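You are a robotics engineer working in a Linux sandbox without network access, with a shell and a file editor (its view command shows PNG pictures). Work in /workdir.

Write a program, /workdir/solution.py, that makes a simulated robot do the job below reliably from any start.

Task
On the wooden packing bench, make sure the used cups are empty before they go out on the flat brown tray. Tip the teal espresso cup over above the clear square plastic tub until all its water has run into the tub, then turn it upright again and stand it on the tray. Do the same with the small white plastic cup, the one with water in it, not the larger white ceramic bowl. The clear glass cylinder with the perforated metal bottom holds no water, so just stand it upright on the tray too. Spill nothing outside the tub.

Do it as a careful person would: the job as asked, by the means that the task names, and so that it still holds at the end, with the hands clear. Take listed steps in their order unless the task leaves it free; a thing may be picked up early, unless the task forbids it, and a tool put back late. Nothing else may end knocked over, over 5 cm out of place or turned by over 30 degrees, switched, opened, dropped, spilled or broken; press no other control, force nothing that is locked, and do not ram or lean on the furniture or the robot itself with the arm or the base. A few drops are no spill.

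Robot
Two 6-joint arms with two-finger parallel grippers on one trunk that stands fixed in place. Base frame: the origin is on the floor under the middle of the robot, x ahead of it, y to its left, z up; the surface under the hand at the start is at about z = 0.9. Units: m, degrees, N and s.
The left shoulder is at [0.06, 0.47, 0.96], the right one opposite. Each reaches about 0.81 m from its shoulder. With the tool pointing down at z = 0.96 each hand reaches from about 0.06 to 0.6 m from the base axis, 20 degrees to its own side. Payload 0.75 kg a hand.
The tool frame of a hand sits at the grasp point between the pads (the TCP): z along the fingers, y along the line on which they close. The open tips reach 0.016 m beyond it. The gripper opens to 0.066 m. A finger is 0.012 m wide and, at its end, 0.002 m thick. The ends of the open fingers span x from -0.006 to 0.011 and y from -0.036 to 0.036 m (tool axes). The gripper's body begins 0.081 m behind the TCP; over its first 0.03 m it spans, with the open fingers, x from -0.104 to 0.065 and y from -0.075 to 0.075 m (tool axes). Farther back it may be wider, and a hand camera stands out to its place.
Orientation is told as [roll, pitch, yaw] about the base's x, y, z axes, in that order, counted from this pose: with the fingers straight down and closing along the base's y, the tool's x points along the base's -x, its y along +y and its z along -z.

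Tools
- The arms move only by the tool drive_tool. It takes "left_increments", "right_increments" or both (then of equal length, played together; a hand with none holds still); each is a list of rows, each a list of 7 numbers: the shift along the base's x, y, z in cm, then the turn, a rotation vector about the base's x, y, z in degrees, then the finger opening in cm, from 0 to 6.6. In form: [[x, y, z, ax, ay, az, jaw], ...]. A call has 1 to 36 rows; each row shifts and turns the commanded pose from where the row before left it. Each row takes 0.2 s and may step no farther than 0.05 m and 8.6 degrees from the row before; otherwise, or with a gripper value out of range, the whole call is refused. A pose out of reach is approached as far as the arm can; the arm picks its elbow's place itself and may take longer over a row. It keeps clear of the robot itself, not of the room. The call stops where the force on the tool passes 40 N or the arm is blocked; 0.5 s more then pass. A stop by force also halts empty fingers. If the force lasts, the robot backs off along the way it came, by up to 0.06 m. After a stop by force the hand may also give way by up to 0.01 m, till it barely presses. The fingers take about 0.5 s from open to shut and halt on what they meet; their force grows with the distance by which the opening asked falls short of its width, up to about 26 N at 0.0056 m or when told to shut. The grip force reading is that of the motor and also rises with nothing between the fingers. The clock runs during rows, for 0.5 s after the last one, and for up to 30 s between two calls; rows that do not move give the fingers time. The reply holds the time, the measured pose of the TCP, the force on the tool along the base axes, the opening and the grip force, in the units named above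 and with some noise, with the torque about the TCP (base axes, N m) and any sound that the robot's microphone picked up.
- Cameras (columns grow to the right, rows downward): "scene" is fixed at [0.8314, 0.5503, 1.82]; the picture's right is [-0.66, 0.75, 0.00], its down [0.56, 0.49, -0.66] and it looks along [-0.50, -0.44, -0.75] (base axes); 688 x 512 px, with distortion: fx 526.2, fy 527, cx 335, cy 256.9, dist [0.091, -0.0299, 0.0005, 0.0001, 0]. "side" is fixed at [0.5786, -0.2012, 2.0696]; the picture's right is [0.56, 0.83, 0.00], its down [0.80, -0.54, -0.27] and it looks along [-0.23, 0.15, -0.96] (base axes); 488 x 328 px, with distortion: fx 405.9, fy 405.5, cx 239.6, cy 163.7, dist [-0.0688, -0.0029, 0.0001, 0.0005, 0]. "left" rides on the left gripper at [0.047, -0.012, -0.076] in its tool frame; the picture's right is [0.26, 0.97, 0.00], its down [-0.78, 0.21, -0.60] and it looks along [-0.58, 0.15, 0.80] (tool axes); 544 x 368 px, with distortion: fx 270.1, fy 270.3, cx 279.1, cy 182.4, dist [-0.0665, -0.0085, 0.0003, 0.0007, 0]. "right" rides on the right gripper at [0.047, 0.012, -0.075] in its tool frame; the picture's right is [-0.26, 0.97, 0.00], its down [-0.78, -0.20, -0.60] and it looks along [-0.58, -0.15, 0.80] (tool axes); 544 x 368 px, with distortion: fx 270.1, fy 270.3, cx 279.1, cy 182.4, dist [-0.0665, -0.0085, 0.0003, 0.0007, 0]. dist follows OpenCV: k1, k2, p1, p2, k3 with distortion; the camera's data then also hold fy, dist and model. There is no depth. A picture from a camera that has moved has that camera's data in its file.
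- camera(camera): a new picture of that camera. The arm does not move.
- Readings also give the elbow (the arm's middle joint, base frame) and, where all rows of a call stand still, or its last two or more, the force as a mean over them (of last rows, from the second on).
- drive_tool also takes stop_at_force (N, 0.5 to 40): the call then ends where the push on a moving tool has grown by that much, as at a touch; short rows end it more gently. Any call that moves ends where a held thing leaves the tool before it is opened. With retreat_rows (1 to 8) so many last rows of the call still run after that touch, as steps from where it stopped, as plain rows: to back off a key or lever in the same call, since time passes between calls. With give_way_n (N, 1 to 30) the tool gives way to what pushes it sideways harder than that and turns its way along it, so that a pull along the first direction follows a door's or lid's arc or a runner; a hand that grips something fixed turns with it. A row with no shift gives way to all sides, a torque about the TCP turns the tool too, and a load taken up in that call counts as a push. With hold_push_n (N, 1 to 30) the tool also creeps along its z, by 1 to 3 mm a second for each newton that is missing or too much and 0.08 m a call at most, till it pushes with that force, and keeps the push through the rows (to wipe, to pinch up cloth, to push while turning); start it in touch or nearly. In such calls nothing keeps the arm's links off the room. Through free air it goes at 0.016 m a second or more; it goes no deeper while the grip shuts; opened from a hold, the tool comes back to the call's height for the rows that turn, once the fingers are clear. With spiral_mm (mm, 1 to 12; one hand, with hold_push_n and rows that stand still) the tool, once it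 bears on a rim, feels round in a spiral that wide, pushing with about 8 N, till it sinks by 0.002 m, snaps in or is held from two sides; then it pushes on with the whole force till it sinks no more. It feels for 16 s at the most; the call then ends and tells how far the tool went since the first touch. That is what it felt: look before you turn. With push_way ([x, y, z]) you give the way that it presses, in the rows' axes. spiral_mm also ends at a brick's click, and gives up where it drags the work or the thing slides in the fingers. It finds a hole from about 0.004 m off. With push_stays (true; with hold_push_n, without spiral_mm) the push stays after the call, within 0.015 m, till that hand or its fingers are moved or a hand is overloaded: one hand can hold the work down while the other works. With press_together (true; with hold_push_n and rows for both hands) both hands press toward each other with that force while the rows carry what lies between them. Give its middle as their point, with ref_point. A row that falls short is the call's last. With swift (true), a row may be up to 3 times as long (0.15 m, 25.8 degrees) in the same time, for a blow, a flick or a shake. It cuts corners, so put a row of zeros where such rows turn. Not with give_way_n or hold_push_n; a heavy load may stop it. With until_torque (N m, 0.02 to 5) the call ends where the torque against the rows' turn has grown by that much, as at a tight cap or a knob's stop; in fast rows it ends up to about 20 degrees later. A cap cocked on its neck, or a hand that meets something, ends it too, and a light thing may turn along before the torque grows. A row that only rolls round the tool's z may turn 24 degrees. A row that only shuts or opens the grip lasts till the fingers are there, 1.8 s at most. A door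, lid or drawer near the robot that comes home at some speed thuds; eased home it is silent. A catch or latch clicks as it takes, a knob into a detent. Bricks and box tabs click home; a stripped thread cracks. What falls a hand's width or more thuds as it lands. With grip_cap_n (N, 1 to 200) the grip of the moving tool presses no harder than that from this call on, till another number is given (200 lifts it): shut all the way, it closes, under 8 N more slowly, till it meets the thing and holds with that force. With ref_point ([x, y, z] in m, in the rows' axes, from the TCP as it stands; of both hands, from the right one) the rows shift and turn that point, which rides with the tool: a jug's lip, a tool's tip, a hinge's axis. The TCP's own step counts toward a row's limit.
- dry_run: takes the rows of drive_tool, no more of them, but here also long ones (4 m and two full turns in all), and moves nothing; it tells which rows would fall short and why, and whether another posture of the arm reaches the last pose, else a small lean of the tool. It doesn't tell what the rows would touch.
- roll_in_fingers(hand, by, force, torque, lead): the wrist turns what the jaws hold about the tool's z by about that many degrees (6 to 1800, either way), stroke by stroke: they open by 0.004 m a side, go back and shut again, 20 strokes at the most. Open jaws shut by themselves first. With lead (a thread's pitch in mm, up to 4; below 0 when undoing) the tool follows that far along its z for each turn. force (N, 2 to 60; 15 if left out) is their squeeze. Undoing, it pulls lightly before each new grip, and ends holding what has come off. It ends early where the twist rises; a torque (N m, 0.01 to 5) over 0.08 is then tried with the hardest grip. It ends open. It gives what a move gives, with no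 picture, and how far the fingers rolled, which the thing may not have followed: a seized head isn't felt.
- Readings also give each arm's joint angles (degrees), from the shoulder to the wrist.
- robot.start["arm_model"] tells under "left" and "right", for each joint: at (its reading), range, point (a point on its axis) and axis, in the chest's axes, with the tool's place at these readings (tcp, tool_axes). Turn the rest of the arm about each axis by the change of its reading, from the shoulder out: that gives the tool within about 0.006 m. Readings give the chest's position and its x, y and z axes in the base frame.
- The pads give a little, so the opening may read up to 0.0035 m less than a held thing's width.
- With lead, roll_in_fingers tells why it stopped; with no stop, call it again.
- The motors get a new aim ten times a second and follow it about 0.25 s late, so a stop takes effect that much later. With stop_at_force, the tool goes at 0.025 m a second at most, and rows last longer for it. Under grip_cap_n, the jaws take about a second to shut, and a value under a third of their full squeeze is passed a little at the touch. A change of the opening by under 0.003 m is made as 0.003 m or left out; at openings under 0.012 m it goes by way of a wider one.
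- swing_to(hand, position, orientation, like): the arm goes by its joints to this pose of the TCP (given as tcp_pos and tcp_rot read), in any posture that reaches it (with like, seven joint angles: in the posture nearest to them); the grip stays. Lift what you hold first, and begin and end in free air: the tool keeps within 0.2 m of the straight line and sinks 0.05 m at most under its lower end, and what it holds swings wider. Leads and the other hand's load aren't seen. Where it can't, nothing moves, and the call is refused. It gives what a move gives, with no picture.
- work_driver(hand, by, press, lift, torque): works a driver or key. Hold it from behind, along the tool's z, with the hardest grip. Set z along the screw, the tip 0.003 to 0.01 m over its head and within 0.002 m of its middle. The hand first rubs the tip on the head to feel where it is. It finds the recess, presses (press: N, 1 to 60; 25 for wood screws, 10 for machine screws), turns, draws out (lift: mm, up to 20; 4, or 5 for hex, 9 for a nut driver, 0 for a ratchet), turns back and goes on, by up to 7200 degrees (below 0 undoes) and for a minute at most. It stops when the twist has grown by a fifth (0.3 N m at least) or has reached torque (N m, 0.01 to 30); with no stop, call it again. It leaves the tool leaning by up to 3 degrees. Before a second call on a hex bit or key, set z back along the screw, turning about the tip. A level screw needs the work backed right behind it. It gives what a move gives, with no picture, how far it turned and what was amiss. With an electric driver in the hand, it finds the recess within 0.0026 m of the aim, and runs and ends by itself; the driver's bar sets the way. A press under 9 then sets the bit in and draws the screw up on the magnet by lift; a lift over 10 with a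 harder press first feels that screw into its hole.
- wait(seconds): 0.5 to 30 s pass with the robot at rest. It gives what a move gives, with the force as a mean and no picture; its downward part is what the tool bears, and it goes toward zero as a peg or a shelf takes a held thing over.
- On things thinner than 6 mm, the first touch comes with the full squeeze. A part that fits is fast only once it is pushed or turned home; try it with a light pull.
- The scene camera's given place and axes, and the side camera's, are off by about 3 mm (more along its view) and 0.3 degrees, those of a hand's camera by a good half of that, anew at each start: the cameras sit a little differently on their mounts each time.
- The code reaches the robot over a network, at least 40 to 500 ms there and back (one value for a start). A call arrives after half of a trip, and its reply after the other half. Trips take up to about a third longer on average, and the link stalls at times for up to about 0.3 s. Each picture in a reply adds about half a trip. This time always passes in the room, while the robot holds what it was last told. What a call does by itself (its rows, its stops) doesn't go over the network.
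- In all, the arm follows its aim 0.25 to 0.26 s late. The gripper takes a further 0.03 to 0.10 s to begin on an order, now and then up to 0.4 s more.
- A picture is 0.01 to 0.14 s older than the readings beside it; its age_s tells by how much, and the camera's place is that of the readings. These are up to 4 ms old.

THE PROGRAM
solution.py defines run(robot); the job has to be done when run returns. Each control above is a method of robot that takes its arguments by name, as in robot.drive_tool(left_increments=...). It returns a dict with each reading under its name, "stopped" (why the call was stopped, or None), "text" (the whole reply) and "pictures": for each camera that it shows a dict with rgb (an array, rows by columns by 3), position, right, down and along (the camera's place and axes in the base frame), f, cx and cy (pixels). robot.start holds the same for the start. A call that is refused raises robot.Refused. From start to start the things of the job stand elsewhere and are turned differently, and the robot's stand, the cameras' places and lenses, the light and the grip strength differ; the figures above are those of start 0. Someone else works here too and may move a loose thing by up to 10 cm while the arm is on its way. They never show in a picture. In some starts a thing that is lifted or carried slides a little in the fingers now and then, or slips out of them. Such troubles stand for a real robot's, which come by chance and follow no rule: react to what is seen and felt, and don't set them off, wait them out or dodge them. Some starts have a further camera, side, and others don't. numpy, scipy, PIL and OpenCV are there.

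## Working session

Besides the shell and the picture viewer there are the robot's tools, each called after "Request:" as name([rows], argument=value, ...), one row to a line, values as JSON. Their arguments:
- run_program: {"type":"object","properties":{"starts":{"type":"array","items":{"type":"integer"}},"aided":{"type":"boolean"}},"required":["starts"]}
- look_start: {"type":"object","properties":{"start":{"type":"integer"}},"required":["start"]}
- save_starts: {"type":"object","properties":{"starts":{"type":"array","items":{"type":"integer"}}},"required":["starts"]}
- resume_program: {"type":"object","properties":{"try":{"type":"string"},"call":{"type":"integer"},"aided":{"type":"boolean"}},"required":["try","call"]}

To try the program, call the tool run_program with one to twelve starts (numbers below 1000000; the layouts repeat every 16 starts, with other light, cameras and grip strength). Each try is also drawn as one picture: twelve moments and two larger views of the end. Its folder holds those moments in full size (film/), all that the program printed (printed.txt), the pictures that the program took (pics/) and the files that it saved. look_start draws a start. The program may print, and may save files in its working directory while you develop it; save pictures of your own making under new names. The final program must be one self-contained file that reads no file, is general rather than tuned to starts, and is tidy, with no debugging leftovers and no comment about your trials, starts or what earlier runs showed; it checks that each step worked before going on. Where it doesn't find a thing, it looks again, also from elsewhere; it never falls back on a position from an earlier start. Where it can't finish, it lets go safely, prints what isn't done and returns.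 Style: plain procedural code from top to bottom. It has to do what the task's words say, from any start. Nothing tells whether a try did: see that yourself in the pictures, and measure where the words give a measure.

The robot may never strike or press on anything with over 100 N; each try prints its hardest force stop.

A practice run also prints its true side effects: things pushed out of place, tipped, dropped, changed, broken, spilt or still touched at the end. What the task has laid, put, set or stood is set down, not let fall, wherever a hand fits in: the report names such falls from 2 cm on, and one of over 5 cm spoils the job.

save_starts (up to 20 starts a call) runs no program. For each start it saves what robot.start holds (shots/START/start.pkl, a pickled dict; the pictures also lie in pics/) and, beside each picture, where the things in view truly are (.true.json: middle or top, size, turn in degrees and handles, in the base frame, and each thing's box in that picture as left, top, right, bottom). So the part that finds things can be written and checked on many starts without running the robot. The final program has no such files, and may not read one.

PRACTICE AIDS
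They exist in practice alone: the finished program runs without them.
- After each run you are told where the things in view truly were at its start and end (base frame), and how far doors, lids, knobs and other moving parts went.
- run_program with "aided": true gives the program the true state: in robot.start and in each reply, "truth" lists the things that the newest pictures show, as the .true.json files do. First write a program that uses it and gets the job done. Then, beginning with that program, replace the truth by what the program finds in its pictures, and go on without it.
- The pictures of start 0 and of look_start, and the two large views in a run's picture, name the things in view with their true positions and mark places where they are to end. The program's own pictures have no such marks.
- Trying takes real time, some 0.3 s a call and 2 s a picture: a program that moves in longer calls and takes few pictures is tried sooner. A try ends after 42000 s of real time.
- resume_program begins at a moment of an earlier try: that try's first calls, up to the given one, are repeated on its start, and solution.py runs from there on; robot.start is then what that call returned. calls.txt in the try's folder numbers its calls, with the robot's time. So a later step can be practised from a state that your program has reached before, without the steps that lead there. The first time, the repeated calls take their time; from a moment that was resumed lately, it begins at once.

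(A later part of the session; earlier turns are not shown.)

```bash
cd /workdir && cat dev/p3_move.py dev/logw.py dev/d1.py dev/lib0.py
```

```text
# ---------------------------------------------------------------- moving

def tool_pose(job, hand):
    pose = shift(*job["reading"][hand + "_tcp_pos"])
    pose[:3, :3] = Rotation.from_euler("xyz", job["reading"][hand + "_tcp_rot"], degrees=True).as_matrix()
    return pose @ DOWN


def drive(job, hand, steps):
    """Play rows of (shift in m, rotation vector in degrees); True if they all ran."""
    rows = [[*(100 * step[:3]), *step[3:], 100 * job["jaw"][hand]] for step in steps]
    for first in range(0, len(rows), 36):
        part = [[float(value) for value in row] for row in rows[first:first + 36]]
        job["reading"] = job["robot"].drive_tool(**{hand + "_increments": part})
        if job["reading"]["stopped"] or "out of reach" in job["reading"]["text"]:
            job["aim"][hand] = tool_pose(job, hand)
            return False
    return True


def follow(job, hand, route, speed, spin):
    """Lead the commanded pose smoothly through `route`, at most `speed` m/s and `spin` degrees/s."""
    route = np.array([job["aim"][hand], *route])
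    places, turns = route[:, :3, 3], Rotation.from_matrix(route[:, :3, :3])
    seconds = np.maximum(np.linalg.norm(np.diff(places, axis=0), axis=1) / speed,
                         np.degrees((turns[1:] * turns[:-1].inv()).magnitude()) / spin)
    clock = np.concatenate([[0], np.cumsum(seconds + 1e-6)])
    ticks = np.linspace(0, clock[-1], int(np.ceil(clock[-1] / 0.2)) + 1)
    ease = 3 if len(ticks) > 3 else 1
    ticks = np.pad(ticks, ease // 2, mode="edge")
    places = np.stack([np.interp(ticks, clock, axis) for axis in places.T], 1)
    places = ndimage.uniform_filter1d(places, ease, axis=0, mode="nearest")
    frames = ndimage.uniform_filter1d(Slerp(clock, turns)(ticks).as_matrix(), ease, axis=0, mode="nearest")
    turns = Rotation.from_matrix(frames)
    job["aim"][hand] = route[-1]
    return drive(job, hand, np.hstack([np.diff(places, axis=0), (turns[1:] * turns[:-1].inv()).as_rotvec(degrees=True)]))


def lag(job, hand):
    """The shift from where the soft arm has come to rest to where it is told to be."""
    return shift(*(job["aim"][hand] - tool_pose(job, hand))[:3, 3])


def set_jaw(job, hand, opening):
    job["jaw"][hand] = opening
    return drive(job, hand, np.zeros((1, 6)))




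# ---- development logger
import pickle as _pk, time as _tm
np.set_printoptions(precision=4,suppress=True,linewidth=220)
NAMES={'espresso cup':'espresso cup','powder measure':'white cup','scoop cup':'white cup','grounds cylinder':'glass','food tub':'tub','serving tray':'tray'}
def from_truth(ts):
    W={}
    for t in ts:
        n=NAMES.get(t['name'])
        if n in VESSELS: W[n]=shift(*t['centre'][:2],t['foot_top_z'][1])@turn(Z,t['yaw'])@shift(-VESSELS[n]['handle']/2)
        elif n: W[n]=shift(*t['centre'][:2],BENCH)@turn(Z,t['yaw']-(90 if n=='tray' else 0))
    return W
class Log:
    def __init__(s,robot):
        s.r=robot; s.start=robot.start; s.Refused=robot.Refused; s.n=0; s.last=robot.start; s.tag=''; s.seen={}; s.recs=[]; s.extra=None
        s.note(robot.start)
    def note(s,r):
        for t in r.get('truth') or []:
            n=NAMES.get(t['name'])
            if not n: continue
            o=s.seen.get(n)
            if o and (np.linalg.norm(np.subtract(o['centre'],t['centre']))>.002 or abs(o['yaw']-t['yaw'])>3): print('      truth',n,t['centre'],t['yaw'],t['tilt'],t['foot_top_z'])
            s.seen[n]=t
    def show(s,r,h,what):
        s.n+=1; s.last=r
        print(s.n,s.tag,what,'t',r['time_s'],h,r[h+'_tcp_pos'],r[h+'_tcp_rot'],'F',r[h+'_contact_force'],'gap',r[h+'_finger_gap'],r[h+'_gripper_force'],r[h+'_joint angles'],r['stopped'] or '',[l for l in r['text'].split('\n') if l and not l.startswith(('left_','right_','time','chest','truth','stops so far')) and 'joints allow' not in l] or '')
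        s.note(r)
    def drive_tool(s,**k):
        r=s.r.drive_tool(**k); h='left' if 'left_increments' in k else 'right'
        s.show(r,h,'rows%d'%len(k[h+'_increments'])); s.recs.append(dict(tag=s.tag,k=k,r={a:b for a,b in r.items() if a not in('pictures',)})); return r
    def wait(s,**k):
        r=s.r.wait(**k); s.show(r,'right','wait'); return r
    def dry_run(s,**k):
        s.n+=1; return s.r.dry_run(**k)
    def camera(s,camera):
        r=s.r.camera(camera=camera); s.n+=1; s.note(r)
        _pk.dump(dict(cam=camera,tag=s.tag,pic=r['pictures'][camera],truth=r.get('truth'),seen=dict(s.seen),extra=s.extra,r={k:v for k,v in s.last.items() if k not in('pictures','truth')}),open(f"snap_{s.n:03d}_{camera}_{s.tag}.pkl",'wb'))
        return r
    def done(s):
        _pk.dump(s.recs,open('moves.pkl','wb'))
def run(robot):
    L=Log(robot)
    try: body(L)
    finally: L.done()
def body(L):
    job=dict(robot=L,reading=L.start,jaw=dict(left=JAW_WIDE,right=JAW_WIDE))
    home={h:tool_pose(job,h) for h in SHOULDER}; job['aim']=dict(home)
    fixed=[c for c in('scene','side') if c in L.start['pictures']]
    print('cams',fixed)
    W=lambda: from_truth(L.seen.values())
    def snap(tag,*cams):
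        L.tag=tag
        for c in cams: L.camera(camera=c)
    def go(h,goal,B,w,v=.2):
        return follow(job,h,plan_route(h,job['aim'][h],goal,B,w),v,40)
    def look(h,n,full,tag):
        for k in range(3):
            w=W(); hold,lip=plan_pinch(h,n,w,full); G=w[n]@hold; L.extra=dict(hold=hold,name=n)
            job['jaw'][h]=JAW_WIDE
            L.tag=tag+'go'; go(h,G@shift(0.005,0,-.08),hand_balls(JAW_WIDE),w); snap(tag+'far',h,'scene')
            if np.linalg.norm(W()[n][:2,3]-w[n][:2,3])>.005: continue
            job['jaw'][h]=JAW_AJAR
            follow(job,h,[G@shift(z=-.04)],.06,20); snap(tag+'near',h)
            if np.linalg.norm(W()[n][:2,3]-w[n][:2,3])<.005: break
            snap(tag+'moved',*fixed)
        return hold,lip
    h='right'
    holds={}
    for n in('espresso cup','white cup'):
        holds[n]=look(h,n,True,n[:3]); follow(job,h,[shift(z=.04)@job['aim'][h]],.1,20)
    n='espresso cup'; hold,lip=holds[n]; w=W(); O={k:v for k,v in w.items() if k!=n}; B=loaded_balls(n,hold)
    c,path,E=plan_pour(h,n,hold,lip,w); job['jaw'][h]=0
    L.tag='carry'; go(h,E,B,w,.15); snap('entry',h,*fixed)
    w=W(); c,path,E=plan_pour(h,n,hold,lip,w)
    follow(job,h,[E,*(shift(z=.012)@path[:45])],.07,30); snap('dry',h); print('   err',(tool_pose(job,h)-path[44])[:3,3]*1000)
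    follow(job,h,lag(job,h)@path[46:77],.05,20); print('   err',(tool_pose(job,h)-path[76])[:3,3]*1000)
    follow(job,h,lag(job,h)@path[78:],.05,20); print('   err',(tool_pose(job,h)-path[108])[:3,3]*1000); snap('end',h)
    follow(job,h,[*(shift(z=.025)@path[100::-4]),E],.1,35)
    c,P=plan_stand(h,n,hold,O,best_spots(['white cup','glass'],w))
    if c>20: c,P=plan_stand(h,n,hold,O)
    L.tag='tray'; go(h,shift(z=.02)@P,B,w,.15); snap('above',h,*fixed); print('target',P[:3,3]+[0,0,.02])
    job['jaw'][h]=JAW_WIDE
    go(h,home[h],hand_balls(JAW_WIDE),W())
    h='left'; n='glass'
    look(h,n,False,'gl0'); follow(job,h,[shift(z=.04)@job['aim'][h]],.1,20)
    VESSELS[n]['slant']=30
    hold,_=look(h,n,False,'gl30'); G=W()[n]@hold
    follow(job,h,[G],.04,20); snap('at',h)
    set_jaw(job,h,0); snap('shut','scene')
    w=W(); O={k:v for k,v in w.items() if k!=n}; B=loaded_balls(n,hold)
    tub=shift(w['tray'][0,3]+.02,min(w['tray'][1,3]+.15,.2),.9)
    c,path,E=plan_pour(h,n,hold,120,{'tub':tub}); path=shift(z=.05)@path
    L.tag='gcarry'
    if not go(h,path[0],B,O,.15): snap('lost',h,*fixed); return
    snap('g0','scene')
    for a,b in((0,44),(44,76),(76,108),(108,0)):
        ok=follow(job,h,path[np.linspace(a,b,10).astype(int)],.08,30); snap('g%d'%b,'scene')
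        if not ok and job['reading'][h+'_finger_gap']<.0005: snap('lost',h,*fixed); return
    c,P=plan_stand(h,n,hold,{k:v for k,v in W().items() if k!=n})
    L.tag='gtray'; go(h,shift(z=.02)@P,B,O,.15); snap('gabove',h,'scene')
    follow(job,h,[P],.03,15); snap('gdown','scene')
    set_jaw(job,h,JAW_AJAR); follow(job,h,[shift(z=.05)@job['aim'][h]],.08,20)
    go(h,home[h],hand_balls(JAW_WIDE),W()); snap('final',*fixed)
import numpy as np, json, pickle
from scipy.spatial.transform import Rotation as Ro
from scipy.optimize import least_squares
np.set_printoptions(precision=4,suppress=True,linewidth=200)
D=np.diag([-1,1,-1.])
def camR(p): return np.array([p['right'],p['down'],p['along']],float)
def proj(p,X,R=None,c=None):
    R=camR(p) if R is None else R; c=np.array(p['position']) if c is None else c
    q=(X-c)@R.T; x=q[...,0]/q[...,2]; y=q[...,1]/q[...,2]
    k1,k2,p1,p2,k3=p['dist']; r=x*x+y*y; g=1+r*(k1+r*(k2+r*k3))
    return np.stack([p['f']*(x*g+2*p1*x*y+p2*(r+2*x*x))+p['cx'],p['fy']*(y*g+p1*(r+2*y*y)+2*p2*x*y)+p['cy']],-1)
def corners(t):
    s=np.array([[a,b,c] for a in(-.5,.5) for b in(-.5,.5) for c in(-.5,.5)])*t['size']
    return s@Ro.from_euler('z',t['yaw'],degrees=True).as_matrix().T+t['centre']
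```

Request:
run_program(starts=[1,4,9,14], aided=true)

```text
start 1: the program ran to its end; ended at 98 s after 62 calls; force stops 0; side effects: none; picture: runs/008_start1/film.png
truly, at the start (base frame, m): espresso cup middle [0.513, -0.496, 0.928], turned -80.0 degrees; food tub middle [0.546, -0.265, 0.947], turned 90.0 degrees; serving tray middle [0.48, 0.02, 0.908], turned 90.0 degrees; powder measure middle [0.518, -0.396, 0.923], turned 5.0 degrees; grounds cylinder middle [0.46, 0.374, 0.942], turned 91.0 degrees; decaf stamp middle [0.65, -0.45, 0.935], turned -90.0 degrees; passed stamp middle [0.65, -0.525, 0.935], turned -90.0 degrees; bench brush middle [0.65, 0.37, 0.907], turned -82.0 degrees
truly, at the end (base frame, m): espresso cup middle [0.513, -0.496, 0.928], turned -80.0 degrees; food tub middle [0.546, -0.265, 0.947], turned 90.0 degrees; serving tray middle [0.48, 0.02, 0.908], turned 90.0 degrees; powder measure middle [0.518, -0.396, 0.923], turned 5.0 degrees; grounds cylinder middle [0.428, 0.107, 0.946], turned 62.0 degrees; decaf stamp middle [0.65, -0.45, 0.935], turned -90.0 degrees; passed stamp middle [0.65, -0.525, 0.935], turned -90.0 degrees; bench brush middle [0.65, 0.37, 0.907], turned -82.0 degrees; cupping bowl middle [0.68, 0.56, 0.931], turned -90.0 degrees
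truly, parts that move: kitchen scale tare button slides from 0 (shut) to 2 (open) mm: -0 at the start, -0 to -0 on the way, -0 at the end
 [0.4288, 0.3454, 1.0178] [0.2, -30.3, -14.3] F [-1.9, 0.7, 5.2] gap 0.0341 0.1 [20.3, -11.5, 0.0, 116.1, -4.6, 45.4, 8.4]  
39 gl30near rows8 t 61.4 left [0.4489, 0.3407, 0.9844] [0.1, -30.5, -14.2] F [0.2, -0.9, 6.6] gap 0.0341 0.1 [19.9, -5.8, 0.0, 116.9, -4.8, 38.8, 8.6]  
41 at rows1 t 63.1 left [0.4495, 0.3416, 0.9823] [-0.1, -30.3, -14.0] F [1.0, -2.0, 7.4] gap 0.0029 29.2 [19.6, -5.5, 0.0, 116.9, -4.5, 38.6, 8.3]  
      truth glass [0.458, 0.373, 0.944] 94.0 3 [0.899, 0.99]
43 gcarry rows11 t 66.7 left [0.4777, 0.1448, 1.0407] [-0.1, -29.5, -37.0] F [-10.6, 9.6, -4.8] gap 0.0029 29.5 [38.1, 14.3, 0.0, 79.8, -0.6, 56.5, 1.2]  
      truth glass [0.497, 0.169, 1.003] 71.0 3 [0.958, 1.047]
45 g0 rows18 t 71.4 left [0.5352, 0.1738, 1.0212] [-17.0, 8.9, 47.5] F [27.8, -14.4, 6.0] gap 0.0029 28.9 [27.5, 32.3, 0.0, 52.3, 12.8, 81.1, 75.9]  
      truth glass [0.501, 0.167, 0.983] 152.0 42 [0.926, 1.041]
47 g44 rows9 t 74.4 left [0.5343, 0.1989, 1.0361] [-33.4, 37.4, 51.8] F [22.5, -6.5, 0.9] gap 0.0029 29.0 [15.3, 22.7, 0.0, 76.0, 48.2, 65.9, 64.2]  
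      truth glass [0.502, 0.17, 1.013] 167.0 73 [0.962, 1.063]
49 g76 rows8 t 77.3 left [0.5328, 0.2102, 1.0665] [-66.8, 61.5, 34.8] F [19.0, -2.5, -3.7] gap 0.0029 29.2 [9.3, 19.3, 0.0, 94.1, 89.0, 64.4, 42.5]  
      truth glass [0.506, 0.17, 1.063] -178.0 105 [1.013, 1.114]
51 g108 rows29 t 84.2 left [0.4786, 0.1404, 1.0232] [-0.2, -27.4, -37.4] F [16.4, -15.2, 1.6] gap 0.0026 28.9 [38.3, 16.5, 0.0, 79.2, -0.3, 56.9, 0.9]  
      truth glass [0.497, 0.165, 0.985] 70.0 3 [0.941, 1.029]
53 gtray rows6 t 86.6 left [0.4064, 0.0874, 0.986] [-0.1, -27.9, -44.0] F [13.5, -15.2, 0.6] gap 0.0026 29.3 [48.7, 14.4, 0.0, 89.7, -2.8, 48.1, 6.0]  
      truth glass [0.427, 0.109, 0.948] 64.0 2 [0.904, 0.992]
56 gabove rows6 t 89.3 left [0.4051, 0.0862, 0.9862] [-0.1, -30.2, -44.1] F [7.5, -6.7, 13.1] gap 0.0026 29.2 [49.0, 13.3, 0.0, 92.1, -3.4, 44.5, 6.6]  
      truth glass [0.427, 0.107, 0.948] 64.0 3 [0.903, 0.993]
58 gdown rows1 t 91.7 left [0.4049, 0.0864, 0.9862] [0.0, -30.1, -44.1] F [-2.4, 3.1, -3.4] gap 0.0336 0.1 [49.0, 13.3, 0.0, 92.1, -3.5, 44.7, 6.7]  
      truth glass [0.428, 0.107, 0.946] 62.0 0 [0.904, 0.989]
59 gdown rows6 t 93.7 left [0.405, 0.0869, 1.0122] [0.5, -27.9, -44.2] F [0.8, -0.4, -8.5] gap 0.0336 0.1 [49.1, 13.3, 0.0, 86.3, -3.5, 52.8, 6.4]  
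60 gdown rows13 t 97.0 left [0.3035, 0.4683, 1.1502] [0.0, 1.0, -0.2] F [1.6, -1.4, -7.5] gap 0.0336 0.0 [0.4, -18.7, 0.0, 92.0, 0.0, 107.8, 0.1]

start 4: the program ran to its end; ended at 98 s after 62 calls; force stops 0; side effects: none; picture: runs/008_start4/film.png
truly, at the start (base frame, m): espresso cup middle [0.395, -0.461, 0.928], turned 162.0 degrees; food tub middle [0.55, -0.274, 0.947], turned 4.0 degrees; serving tray middle [0.48, 0.02, 0.908], turned 90.0 degrees; powder measure middle [0.575, -0.488, 0.923], turned 25.0 degrees; grounds cylinder middle [0.496, 0.275, 0.942], turned 43.0 degrees; decaf stamp middle [0.65, -0.45, 0.935], turned -90.0 degrees; passed stamp middle [0.65, -0.525, 0.935], turned -90.0 degrees; bench brush middle [0.65, 0.37, 0.907], turned -82.0 degrees
truly, at the end (base frame, m): espresso cup middle [0.395, -0.461, 0.928], turned 162.0 degrees; food tub middle [0.55, -0.274, 0.947], turned 4.0 degrees; serving tray middle [0.48, 0.02, 0.908], turned 90.0 degrees; powder measure middle [0.575, -0.488, 0.923], turned 25.0 degrees; grounds cylinder middle [0.429, 0.114, 0.946], turned 32.0 degrees; decaf stamp middle [0.65, -0.45, 0.935], turned -90.0 degrees; passed stamp middle [0.65, -0.525, 0.935], turned -90.0 degrees; bench brush middle [0.65, 0.37, 0.907], turned -82.0 degrees
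truly, parts that move: print key slides from 0 (shut) to 3 (open) mm: -0 at the start, -0 to -0 on the way, -0 at the end; kitchen scale tare button slides from 0 (shut) to 2 (open) mm: -0 at the start, -0 to -0 on the way, -0 at the end; grinder crank turns from 0 (shut) to 360 (open) degrees: -0 at the start, -0 to -0 on the way, -0 at the end
6 t 59.7 left [0.4596, 0.252, 1.0171] [0.3, -30.3, -25.0] F [-3.1, 2.0, 4.1] gap 0.034 0.0 [29.8, 0.7, 0.0, 102.7, -3.7, 46.5, 6.6]  
39 gl30near rows8 t 62.5 left [0.4775, 0.2429, 0.983] [0.3, -30.3, -25.1] F [-1.4, 1.3, 6.2] gap 0.034 0.0 [29.6, 6.0, 0.0, 102.7, -3.9, 41.1, 6.8]  
41 at rows1 t 64.1 left [0.4778, 0.243, 0.9823] [-0.1, -30.3, -24.6] F [-5.5, 2.2, 2.3] gap 0.0032 32.7 [29.5, 6.1, 0.0, 102.8, -3.7, 41.0, 7.0]  
      truth glass [0.491, 0.277, 0.944] 52.0 3 [0.9, 0.989]
43 gcarry rows7 t 66.7 left [0.4734, 0.149, 1.0404] [-0.1, -29.4, -44.6] F [-15.1, 11.6, -8.6] gap 0.0032 32.9 [36.2, 13.4, 0.0, 81.1, 5.0, 56.5, -10.1]  
      truth glass [0.497, 0.175, 1.004] 31.0 3 [0.96, 1.048]
45 g0 rows19 t 71.7 left [0.5335, 0.1726, 1.0218] [-17.5, 9.1, 45.2] F [27.6, -15.5, 6.5] gap 0.0032 32.9 [27.3, 32.3, 0.0, 52.4, 13.8, 81.3, 73.5]  
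      truth glass [0.5, 0.172, 0.99] 123.0 43 [0.925, 1.054]
47 g44 rows9 t 74.7 left [0.5355, 0.199, 1.0365] [-33.3, 37.1, 52.0] F [24.2, -7.4, 1.5] gap 0.0032 32.5 [15.4, 22.8, 0.0, 75.7, 47.9, 66.0, 64.5]  
      truth glass [0.507, 0.177, 1.023] 154.0 74 [0.964, 1.083]
49 g76 rows8 t 77.5 left [0.5317, 0.2112, 1.0677] [-67.4, 61.4, 34.3] F [20.5, -2.4, -3.6] gap 0.0032 33.3 [9.2, 19.0, 0.0, 94.5, 89.2, 64.5, 42.0]  
      truth glass [0.515, 0.184, 1.076] -167.0 106 [1.017, 1.136]
51 g108 rows30 t 84.7 left [0.4755, 0.143, 1.0242] [-0.5, -27.5, -44.5] F [17.8, -14.4, 4.2] gap 0.0032 32.9 [36.7, 15.9, 0.0, 80.1, 4.8, 57.0, -9.6]  
      truth glass [0.498, 0.169, 0.988] 31.0 2 [0.943, 1.032]
53 gtray rows6 t 87.2 left [0.405, 0.086, 0.989] [-0.1, -28.1, -44.2] F [13.1, -13.2, 1.5] gap 0.0032 33.4 [48.8, 14.1, 0.0, 89.6, -2.7, 48.3, 5.8]  
      truth glass [0.427, 0.115, 0.951] 32.0 3 [0.906, 0.996]
56 gabove rows6 t 90.0 left [0.4044, 0.0855, 0.9867] [-0.2, -30.4, -44.1] F [8.3, -9.4, 13.1] gap 0.0032 33.1 [49.0, 13.2, 0.0, 92.2, -3.3, 44.4, 6.5]  
      truth glass [0.428, 0.113, 0.948] 32.0 3 [0.904, 0.993]
58 gdown rows1 t 91.6 left [0.4036, 0.0872, 0.9829] [0.1, -30.1, -44.3] F [3.2, -5.5, 6.3] gap 0.0342 0.0 [49.0, 13.2, 0.0, 92.9, -3.5, 44.0, 6.5]  
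      truth glass [0.429, 0.114, 0.946] 32.0 0 [0.904, 0.989]
59 gdown rows6 t 93.6 left [0.4045, 0.0872, 1.0119] [0.4, -27.9, -44.2] F [0.0, 0.7, -9.6] gap 0.0342 0.1 [49.0, 13.2, 0.0, 86.5, -3.3, 52.7, 6.2]  
60 gdown rows13 t 97.0 left [0.3018, 0.4684, 1.1527] [-0.4, 1.3, -0.3] F [-2.0, -1.7, -10.1] gap 0.0342 0.0 [0.0, -18.7, 0.0, 91.5, 0.4, 108.6, -0.2]

start 9: the program ran to its end; ended at 78 s after 62 calls; force stops 0; side effects: none; picture: runs/008_start9/film.png
truly, at the start (base frame, m): espresso cup middle [0.389, -0.469, 0.928], turned -170.0 degrees; food tub middle [0.464, -0.274, 0.947], turned -14.0 degrees; serving tray middle [0.48, 0.07, 0.908], turned 90.0 degrees; powder measure middle [0.565, -0.452, 0.923], turned 71.0 degrees; grounds cylinder middle [0.507, 0.43, 0.942], turned 42.0 degrees; passed stamp middle [0.65, -0.475, 0.935], turned -90.0 degrees; decaf stamp middle [0.65, -0.4, 0.935], turned -90.0 degrees; bench brush middle [0.65, 0.42, 0.907], turned -82.0 degrees
truly, at the end (base frame, m): espresso cup middle [0.389, -0.469, 0.928], turned -170.0 degrees; food tub middle [0.464, -0.274, 0.947], turned -14.0 degrees; serving tray middle [0.48, 0.07, 0.908], turned 90.0 degrees; powder measure middle [0.565, -0.452, 0.923], turned 71.0 degrees; grounds cylinder middle [0.435, 0.154, 0.946], turned -8.0 degrees; passed stamp middle [0.65, -0.475, 0.935], turned -90.0 degrees; decaf stamp middle [0.65, -0.4, 0.935], turned -90.0 degrees; bench brush middle [0.65, 0.42, 0.907], turned -82.0 degrees
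truly, parts that move: kitchen scale tare button slides from 0 (shut) to 2 (open) mm: -0 at the start, -0 to -0 on the way, -0 at the end
1.5, 6.9] gap 0.0341 0.1 [12.1, -3.9, 0.0, 107.7, -6.4, 46.4, 12.1]  
39 gl30near rows8 t 49.7 left [0.5026, 0.3946, 0.9847] [0.2, -30.3, -3.3] F [2.2, -1.1, 7.0] gap 0.0341 0.0 [11.6, 1.4, 0.0, 108.3, -6.8, 40.5, 12.3]  
41 at rows1 t 50.8 left [0.5035, 0.3952, 0.9843] [0.0, -30.4, -3.3] F [1.9, -2.0, 9.4] gap 0.0044 27.9 [11.4, 1.5, 0.0, 108.3, -6.4, 40.3, 11.8]  
      truth glass [0.508, 0.425, 0.946] 40.0 5 [0.899, 0.992]
43 gcarry rows11 t 53.7 left [0.4838, 0.1717, 1.0403] [0.1, -29.4, -22.2] F [-15.4, 12.6, -8.8] gap 0.0044 27.7 [38.2, 12.8, 0.0, 82.0, -9.4, 57.2, 19.1]  
      truth glass [0.498, 0.196, 1.002] 22.0 5 [0.955, 1.049]
45 g0 rows15 t 57.5 left [0.533, 0.1997, 1.0362] [-18.7, 9.2, 39.5] F [16.4, -7.1, 7.4] gap 0.0044 27.4 [23.9, 29.7, 0.0, 54.2, 16.3, 83.3, 64.8]  
      truth glass [0.5, 0.194, 0.99] 84.0 41 [0.929, 1.052]
47 g44 rows8 t 59.9 left [0.5389, 0.2247, 1.0391] [-34.0, 37.8, 44.7] F [24.0, -5.2, 1.5] gap 0.0044 27.8 [11.3, 25.7, 0.0, 70.9, 49.4, 75.3, 58.2]  
      truth glass [0.497, 0.193, 1.003] 118.0 72 [0.949, 1.058]
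49 g76 rows8 t 62.2 left [0.5323, 0.2407, 1.0702] [-66.8, 61.5, 34.5] F [20.3, -1.8, -2.2] gap 0.0042 27.8 [5.2, 18.4, 0.0, 94.8, 87.2, 68.3, 42.6]  
      truth glass [0.493, 0.189, 1.051] -153.0 100 [1.001, 1.1]
51 g108 rows26 t 68.1 left [0.4874, 0.1669, 1.0261] [0.6, -27.8, -22.2] F [18.5, -13.6, 3.9] gap 0.0042 28.1 [38.4, 15.2, 0.0, 80.7, -9.5, 57.8, 19.5]  
      truth glass [0.503, 0.194, 0.991] 19.0 10 [0.941, 1.042]
53 gtray rows6 t 70.0 left [0.4076, 0.1346, 0.9881] [0.2, -28.0, -39.4] F [14.0, -13.4, -0.2] gap 0.0042 27.5 [45.2, 8.2, 0.0, 98.1, -4.0, 46.0, 7.8]  
      truth glass [0.432, 0.153, 0.952] 2.0 10 [0.902, 1.003]
56 gabove rows6 t 72.2 left [0.4077, 0.1341, 0.9873] [0.4, -30.4, -40.0] F [9.1, -7.0, 11.8] gap 0.0042 27.9 [45.3, 7.2, 0.0, 100.3, -4.6, 42.3, 7.9]  
      truth glass [0.433, 0.151, 0.952] 1.0 11 [0.901, 1.003]
58 gdown rows1 t 73.3 left [0.4065, 0.1335, 0.9872] [0.1, -30.5, -40.1] F [1.3, -2.7, 4.6] gap 0.0341 0.1 [45.3, 7.1, 0.0, 100.5, -4.1, 42.1, 7.4]  
      truth glass [0.438, 0.157, 0.948] 2.0 2 [0.904, 0.992]
59 gdown rows6 t 75.1 left [0.4054, 0.1344, 1.0152] [0.2, -27.6, -39.9] F [-2.1, 0.2, -9.3] gap 0.0341 0.0 [45.3, 7.0, 0.0, 94.2, -3.4, 51.5, 6.8]  
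      truth glass [0.435, 0.154, 0.946] -8.0 0 [0.904, 0.989]
60 gdown rows12 t 78.1 left [0.3024, 0.4672, 1.153] [0.1, 1.7, -0.1] F [-0.5, -1.8, -10.7] gap 0.0341 0.0 [0.8, -18.4, 0.0, 91.1, -0.1, 109.0, 0.6]

start 14: the program ran to its end; ended at 95 s after 62 calls; force stops 0; side effects: none; picture: runs/008_start14/film.png
truly, at the start (base frame, m): espresso cup middle [0.393, -0.419, 0.928], turned -27.0 degrees; food tub middle [0.428, -0.277, 0.947], turned 179.0 degrees; serving tray middle [0.43, 0.02, 0.908], turned 90.0 degrees; powder measure middle [0.505, -0.482, 0.923], turned -79.0 degrees; grounds cylinder middle [0.422, 0.311, 0.942], turned 40.0 degrees; decaf stamp middle [0.6, -0.45, 0.935], turned -90.0 degrees; passed stamp middle [0.6, -0.525, 0.935], turned -90.0 degrees; bench brush middle [0.6, 0.37, 0.907], turned -82.0 degrees; cupping bowl middle [0.63, 0.56, 0.931], turned -90.0 degrees; cupping bowl middle [0.63, 0.665, 0.931], turned -90.0 degrees
truly, at the end (base frame, m): espresso cup middle [0.393, -0.419, 0.928], turned -27.0 degrees; food tub middle [0.428, -0.277, 0.947], turned 179.0 degrees; serving tray middle [0.43, 0.02, 0.908], turned 90.0 degrees; powder measure middle [0.505, -0.482, 0.923], turned -79.0 degrees; grounds cylinder middle [0.376, 0.101, 0.946], turned 14.0 degrees; decaf stamp middle [0.6, -0.45, 0.935], turned -90.0 degrees; passed stamp middle [0.6, -0.525, 0.935], turned -90.0 degrees; bench brush middle [0.6, 0.37, 0.907], turned -82.0 degrees; cupping bowl middle [0.63, 0.56, 0.931], turned -90.0 degrees; cupping bowl middle [0.63, 0.665, 0.931], turned -90.0 degrees
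truly, parts that move: kitchen scale tare button slides from 0 (shut) to 2 (open) mm: -0 at the start, -0 to -0 on the way, -0 at the end
17.7, 0.0, 116.7, -8.0, 53.2, 16.4]  
37 gl30far rows6 t 57.6 left [0.3894, 0.2858, 1.0195] [-0.1, -30.4, -19.9] F [-0.4, -0.4, 6.7] gap 0.0338 0.1 [32.5, -13.6, 0.0, 117.8, -8.6, 46.4, 16.8]  
39 gl30near rows8 t 60.2 left [0.4073, 0.2791, 0.9843] [-0.1, -30.3, -20.1] F [1.3, -1.8, 7.5] gap 0.0338 0.0 [31.7, -8.0, 0.0, 119.2, -9.1, 39.4, 17.1]  
41 at rows1 t 61.7 left [0.4082, 0.2802, 0.9842] [0.3, -30.4, -20.4] F [-1.5, 0.9, 6.2] gap 0.0042 33.0 [31.6, -7.9, 0.0, 119.2, -9.5, 39.3, 17.1]  
      truth glass [0.419, 0.305, 0.943] 42.0 1 [0.9, 0.986]
43 gcarry rows9 t 64.6 left [0.4275, 0.1459, 1.0402] [0.0, -29.5, -37.0] F [-11.1, 10.2, -6.8] gap 0.0042 33.1 [42.5, 6.7, 0.0, 90.3, -3.3, 53.7, 6.7]  
      truth glass [0.446, 0.166, 0.998] 26.0 1 [0.955, 1.042]
45 g0 rows18 t 69.2 left [0.4833, 0.1744, 1.0266] [-17.4, 8.9, 47.6] F [19.8, -13.0, 4.3] gap 0.0042 33.0 [30.3, 20.8, 0.0, 70.0, 12.5, 74.0, 77.4]  
      truth glass [0.451, 0.161, 0.983] 116.0 44 [0.919, 1.048]
47 g44 rows9 t 72.2 left [0.486, 0.1993, 1.042] [-34.0, 37.0, 51.6] F [17.2, -6.2, 1.2] gap 0.0042 32.8 [17.1, 13.1, 0.0, 89.4, 49.4, 61.7, 62.0]  
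      truth glass [0.453, 0.163, 1.012] 153.0 76 [0.954, 1.07]
49 g76 rows8 t 74.9 left [0.4834, 0.2117, 1.0724] [-67.0, 61.1, 34.9] F [15.6, -3.5, -2.8] gap 0.0042 33.0 [10.3, 10.3, 0.0, 106.3, 91.0, 63.1, 38.5]  
      truth glass [0.453, 0.162, 1.062] -156.0 106 [1.004, 1.121]
51 g108 rows29 t 81.8 left [0.4296, 0.1419, 1.0276] [0.3, -27.8, -37.1] F [13.7, -13.1, 2.7] gap 0.0042 33.0 [42.7, 8.8, 0.0, 89.4, -3.6, 54.2, 7.0]  
      truth glass [0.447, 0.163, 0.986] 26.0 3 [0.941, 1.03]
53 gtray rows6 t 84.1 left [0.3533, 0.0885, 0.9922] [0.0, -28.2, -48.1] F [9.8, -11.3, 1.3] gap 0.0042 32.9 [53.5, 7.5, 0.0, 98.2, -3.5, 46.2, 7.2]  
      truth glass [0.374, 0.104, 0.95] 14.0 2 [0.906, 0.994]
56 gabove rows6 t 86.7 left [0.3542, 0.0873, 0.9884] [0.0, -30.6, -48.5] F [5.5, -7.2, 13.3] gap 0.0042 33.2 [53.5, 6.9, 0.0, 100.6, -3.8, 42.1, 7.1]  
      truth glass [0.376, 0.101, 0.947] 14.0 0 [0.904, 0.989]
58 gdown rows1 t 89.0 left [0.3543, 0.0873, 0.9884] [0.0, -30.7, -48.5] F [2.7, -2.2, 2.7] gap 0.0342 0.2 [53.5, 6.9, 0.0, 100.7, -3.9, 42.0, 7.1]  
59 gdown rows6 t 90.9 left [0.3535, 0.0879, 1.0146] [0.3, -28.0, -48.4] F [0.8, 0.7, -9.3] gap 0.0342 0.1 [53.7, 6.8, 0.0, 94.7, -3.6, 50.8, 6.9]  
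60 gdown rows13 t 94.3 left [0.299, 0.4695, 1.1547] [0.1, 0.4, -0.1] F [-4.8, -0.8, -11.0] gap 0.0342 0.2 [0.2, -19.7, 0.0, 91.9, -0.1, 108.3, 0.0]
```

```bash
cd /workdir && ls -la --time-style=full-iso runs/008_start*/printed.txt runs/008_start*/film.png && for s in 1 4 9 14; do echo == $s; ls runs/008_start$s | head -3; grep -n "truth\|err\|cams\|lost" runs/008_start$s/printed.txt | head -30 | cut -c1-150; done; ls -la --time-style=full-iso runs/008_start*/snap_002*
```

```text
-rw-r--r-- 1 agent agent 1427292 1970-01-01 00:00:00.000000000 +0000 runs/008_start1/film.png
-rw-r--r-- 1 agent agent    5263 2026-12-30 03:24:08.045479129 +0000 runs/008_start1/printed.txt
-rw-r--r-- 1 agent agent 1395801 1970-01-01 00:00:00.000000000 +0000 runs/008_start14/film.png
-rw-r--r-- 1 agent agent    5214 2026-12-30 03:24:05.730947057 +0000 runs/008_start14/printed.txt
-rw-r--r-- 1 agent agent 1493555 1970-01-01 00:00:00.000000000 +0000 runs/008_start4/film.png
-rw-r--r-- 1 agent agent    5252 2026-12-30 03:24:05.929651845 +0000 runs/008_start4/printed.txt
-rw-r--r-- 1 agent agent 1490092 1970-01-01 00:00:00.000000000 +0000 runs/008_start9/film.png
-rw-r--r-- 1 agent agent    5305 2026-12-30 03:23:29.560188123 +0000 runs/008_start9/printed.txt
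== 1
calls.txt
film
film.png
1:cams ['scene', 'side']
10:   err [ -0.0443   0.5182 -10.8543]
12:   err [-0.2404  0.8788  3.3809]
14:   err [ 0.8576 -0.5109 14.5509]
26:      truth glass [0.458, 0.373, 0.944] 94.0 3 [0.899, 0.99]
28:      truth glass [0.497, 0.169, 1.003] 71.0 3 [0.958, 1.047]
30:      truth glass [0.501, 0.167, 0.983] 152.0 42 [0.926, 1.041]
32:      truth glass [0.502, 0.17, 1.013] 167.0 73 [0.962, 1.063]
34:      truth glass [0.506, 0.17, 1.063] -178.0 105 [1.013, 1.114]
36:      truth glass [0.497, 0.165, 0.985] 70.0 3 [0.941, 1.029]
38:      truth glass [0.427, 0.109, 0.948] 64.0 2 [0.904, 0.992]
40:      truth glass [0.427, 0.107, 0.948] 64.0 3 [0.903, 0.993]
42:      truth glass [0.428, 0.107, 0.946] 62.0 0 [0.904, 0.989]
== 4
calls.txt
film
film.png
1:cams ['scene', 'side']
10:   err [ 1.005   1.4573 -8.2543]
12:   err [-0.0185 -0.4059  2.5809]
14:   err [ 1.2533 -1.2804  3.4509]
26:      truth glass [0.491, 0.277, 0.944] 52.0 3 [0.9, 0.989]
28:      truth glass [0.497, 0.175, 1.004] 31.0 3 [0.96, 1.048]
30:      truth glass [0.5, 0.172, 0.99] 123.0 43 [0.925, 1.054]
32:      truth glass [0.507, 0.177, 1.023] 154.0 74 [0.964, 1.083]
34:      truth glass [0.515, 0.184, 1.076] -167.0 106 [1.017, 1.136]
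36:      truth glass [0.498, 0.169, 0.988] 31.0 2 [0.943, 1.032]
38:      truth glass [0.427, 0.115, 0.951] 32.0 3 [0.906, 0.996]
40:      truth glass [0.428, 0.113, 0.948] 32.0 3 [0.904, 0.993]
42:      truth glass [0.429, 0.114, 0.946] 32.0 0 [0.904, 0.989]
== 9
calls.txt
film
film.png
1:cams ['scene', 'side']
10:   err [-0.3223 -0.5406  0.1457]
12:   err [-0.7604  1.8676  2.0809]
14:   err [ 0.4319 -2.5247  9.1509]
26:      truth glass [0.508, 0.425, 0.946] 40.0 5 [0.899, 0.992]
28:      truth glass [0.498, 0.196, 1.002] 22.0 5 [0.955, 1.049]
30:      truth glass [0.5, 0.194, 0.99] 84.0 41 [0.929, 1.052]
32:      truth glass [0.497, 0.193, 1.003] 118.0 72 [0.949, 1.058]
34:      truth glass [0.493, 0.189, 1.051] -153.0 100 [1.001, 1.1]
36:      truth glass [0.503, 0.194, 0.991] 19.0 10 [0.941, 1.042]
38:      truth glass [0.432, 0.153, 0.952] 2.0 10 [0.902, 1.003]
40:      truth glass [0.433, 0.151, 0.952] 1.0 11 [0.901, 1.003]
42:      truth glass [0.438, 0.157, 0.948] 2.0 2 [0.904, 0.992]
44:      truth glass [0.435, 0.154, 0.946] -8.0 0 [0.904, 0.989]
== 14
calls.txt
film
film.png
1:cams ['scene', 'side']
10:   err [-1.6695 -2.1754  9.7457]
12:   err [ 2.2445  3.0106 -1.9191]
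14:   err [ 0.0187  1.511  -7.7491]
26:      truth glass [0.419, 0.305, 0.943] 42.0 1 [0.9, 0.986]
28:      truth glass [0.446, 0.166, 0.998] 26.0 1 [0.955, 1.042]
30:      truth glass [0.451, 0.161, 0.983] 116.0 44 [0.919, 1.048]
32:      truth glass [0.453, 0.163, 1.012] 153.0 76 [0.954, 1.07]
34:      truth glass [0.453, 0.162, 1.062] -156.0 106 [1.004, 1.121]
36:      truth glass [0.447, 0.163, 0.986] 26.0 3 [0.941, 1.03]
38:      truth glass [0.374, 0.104, 0.95] 14.0 2 [0.906, 0.994]
40:      truth glass [0.376, 0.101, 0.947] 14.0 0 [0.904, 0.989]
-rw-r--r-- 1 agent agent 604954 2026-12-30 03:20:44.566246258 +0000 runs/008_start1/snap_002_right_espfar.pkl
-rw-r--r-- 1 agent agent 604873 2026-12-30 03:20:41.845175210 +0000 runs/008_start14/snap_002_right_espfar.pkl
-rw-r--r-- 1 agent agent 604617 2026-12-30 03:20:40.109607393 +0000 runs/008_start4/snap_002_right_espfar.pkl
-rw-r--r-- 1 agent agent 604620 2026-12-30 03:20:39.257570394 +0000 runs/008_start9/snap_002_right_espfar.pkl
```

```bash
cd /workdir && python3 - <<'E'
s=open('dev/logw.py').read()
s=s.replace("import pickle as _pk, time as _tm\n","import pickle as _pk, time as _tm, builtins as _bi\n_LF=[]\ndef print(*a):\n    if not _LF: _LF.append(open('log.txt','w'))\n    _bi.print(*a,file=_LF[0],flush=True)\n")
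open('dev/logw.py','w').write(s)
E
cat dev/p0_head.py dev/p2_plan.py dev/p3_move.py dev/logw.py dev/d1.py > solution.py; python3 -c "import solution"
```

```text
(no output)
```

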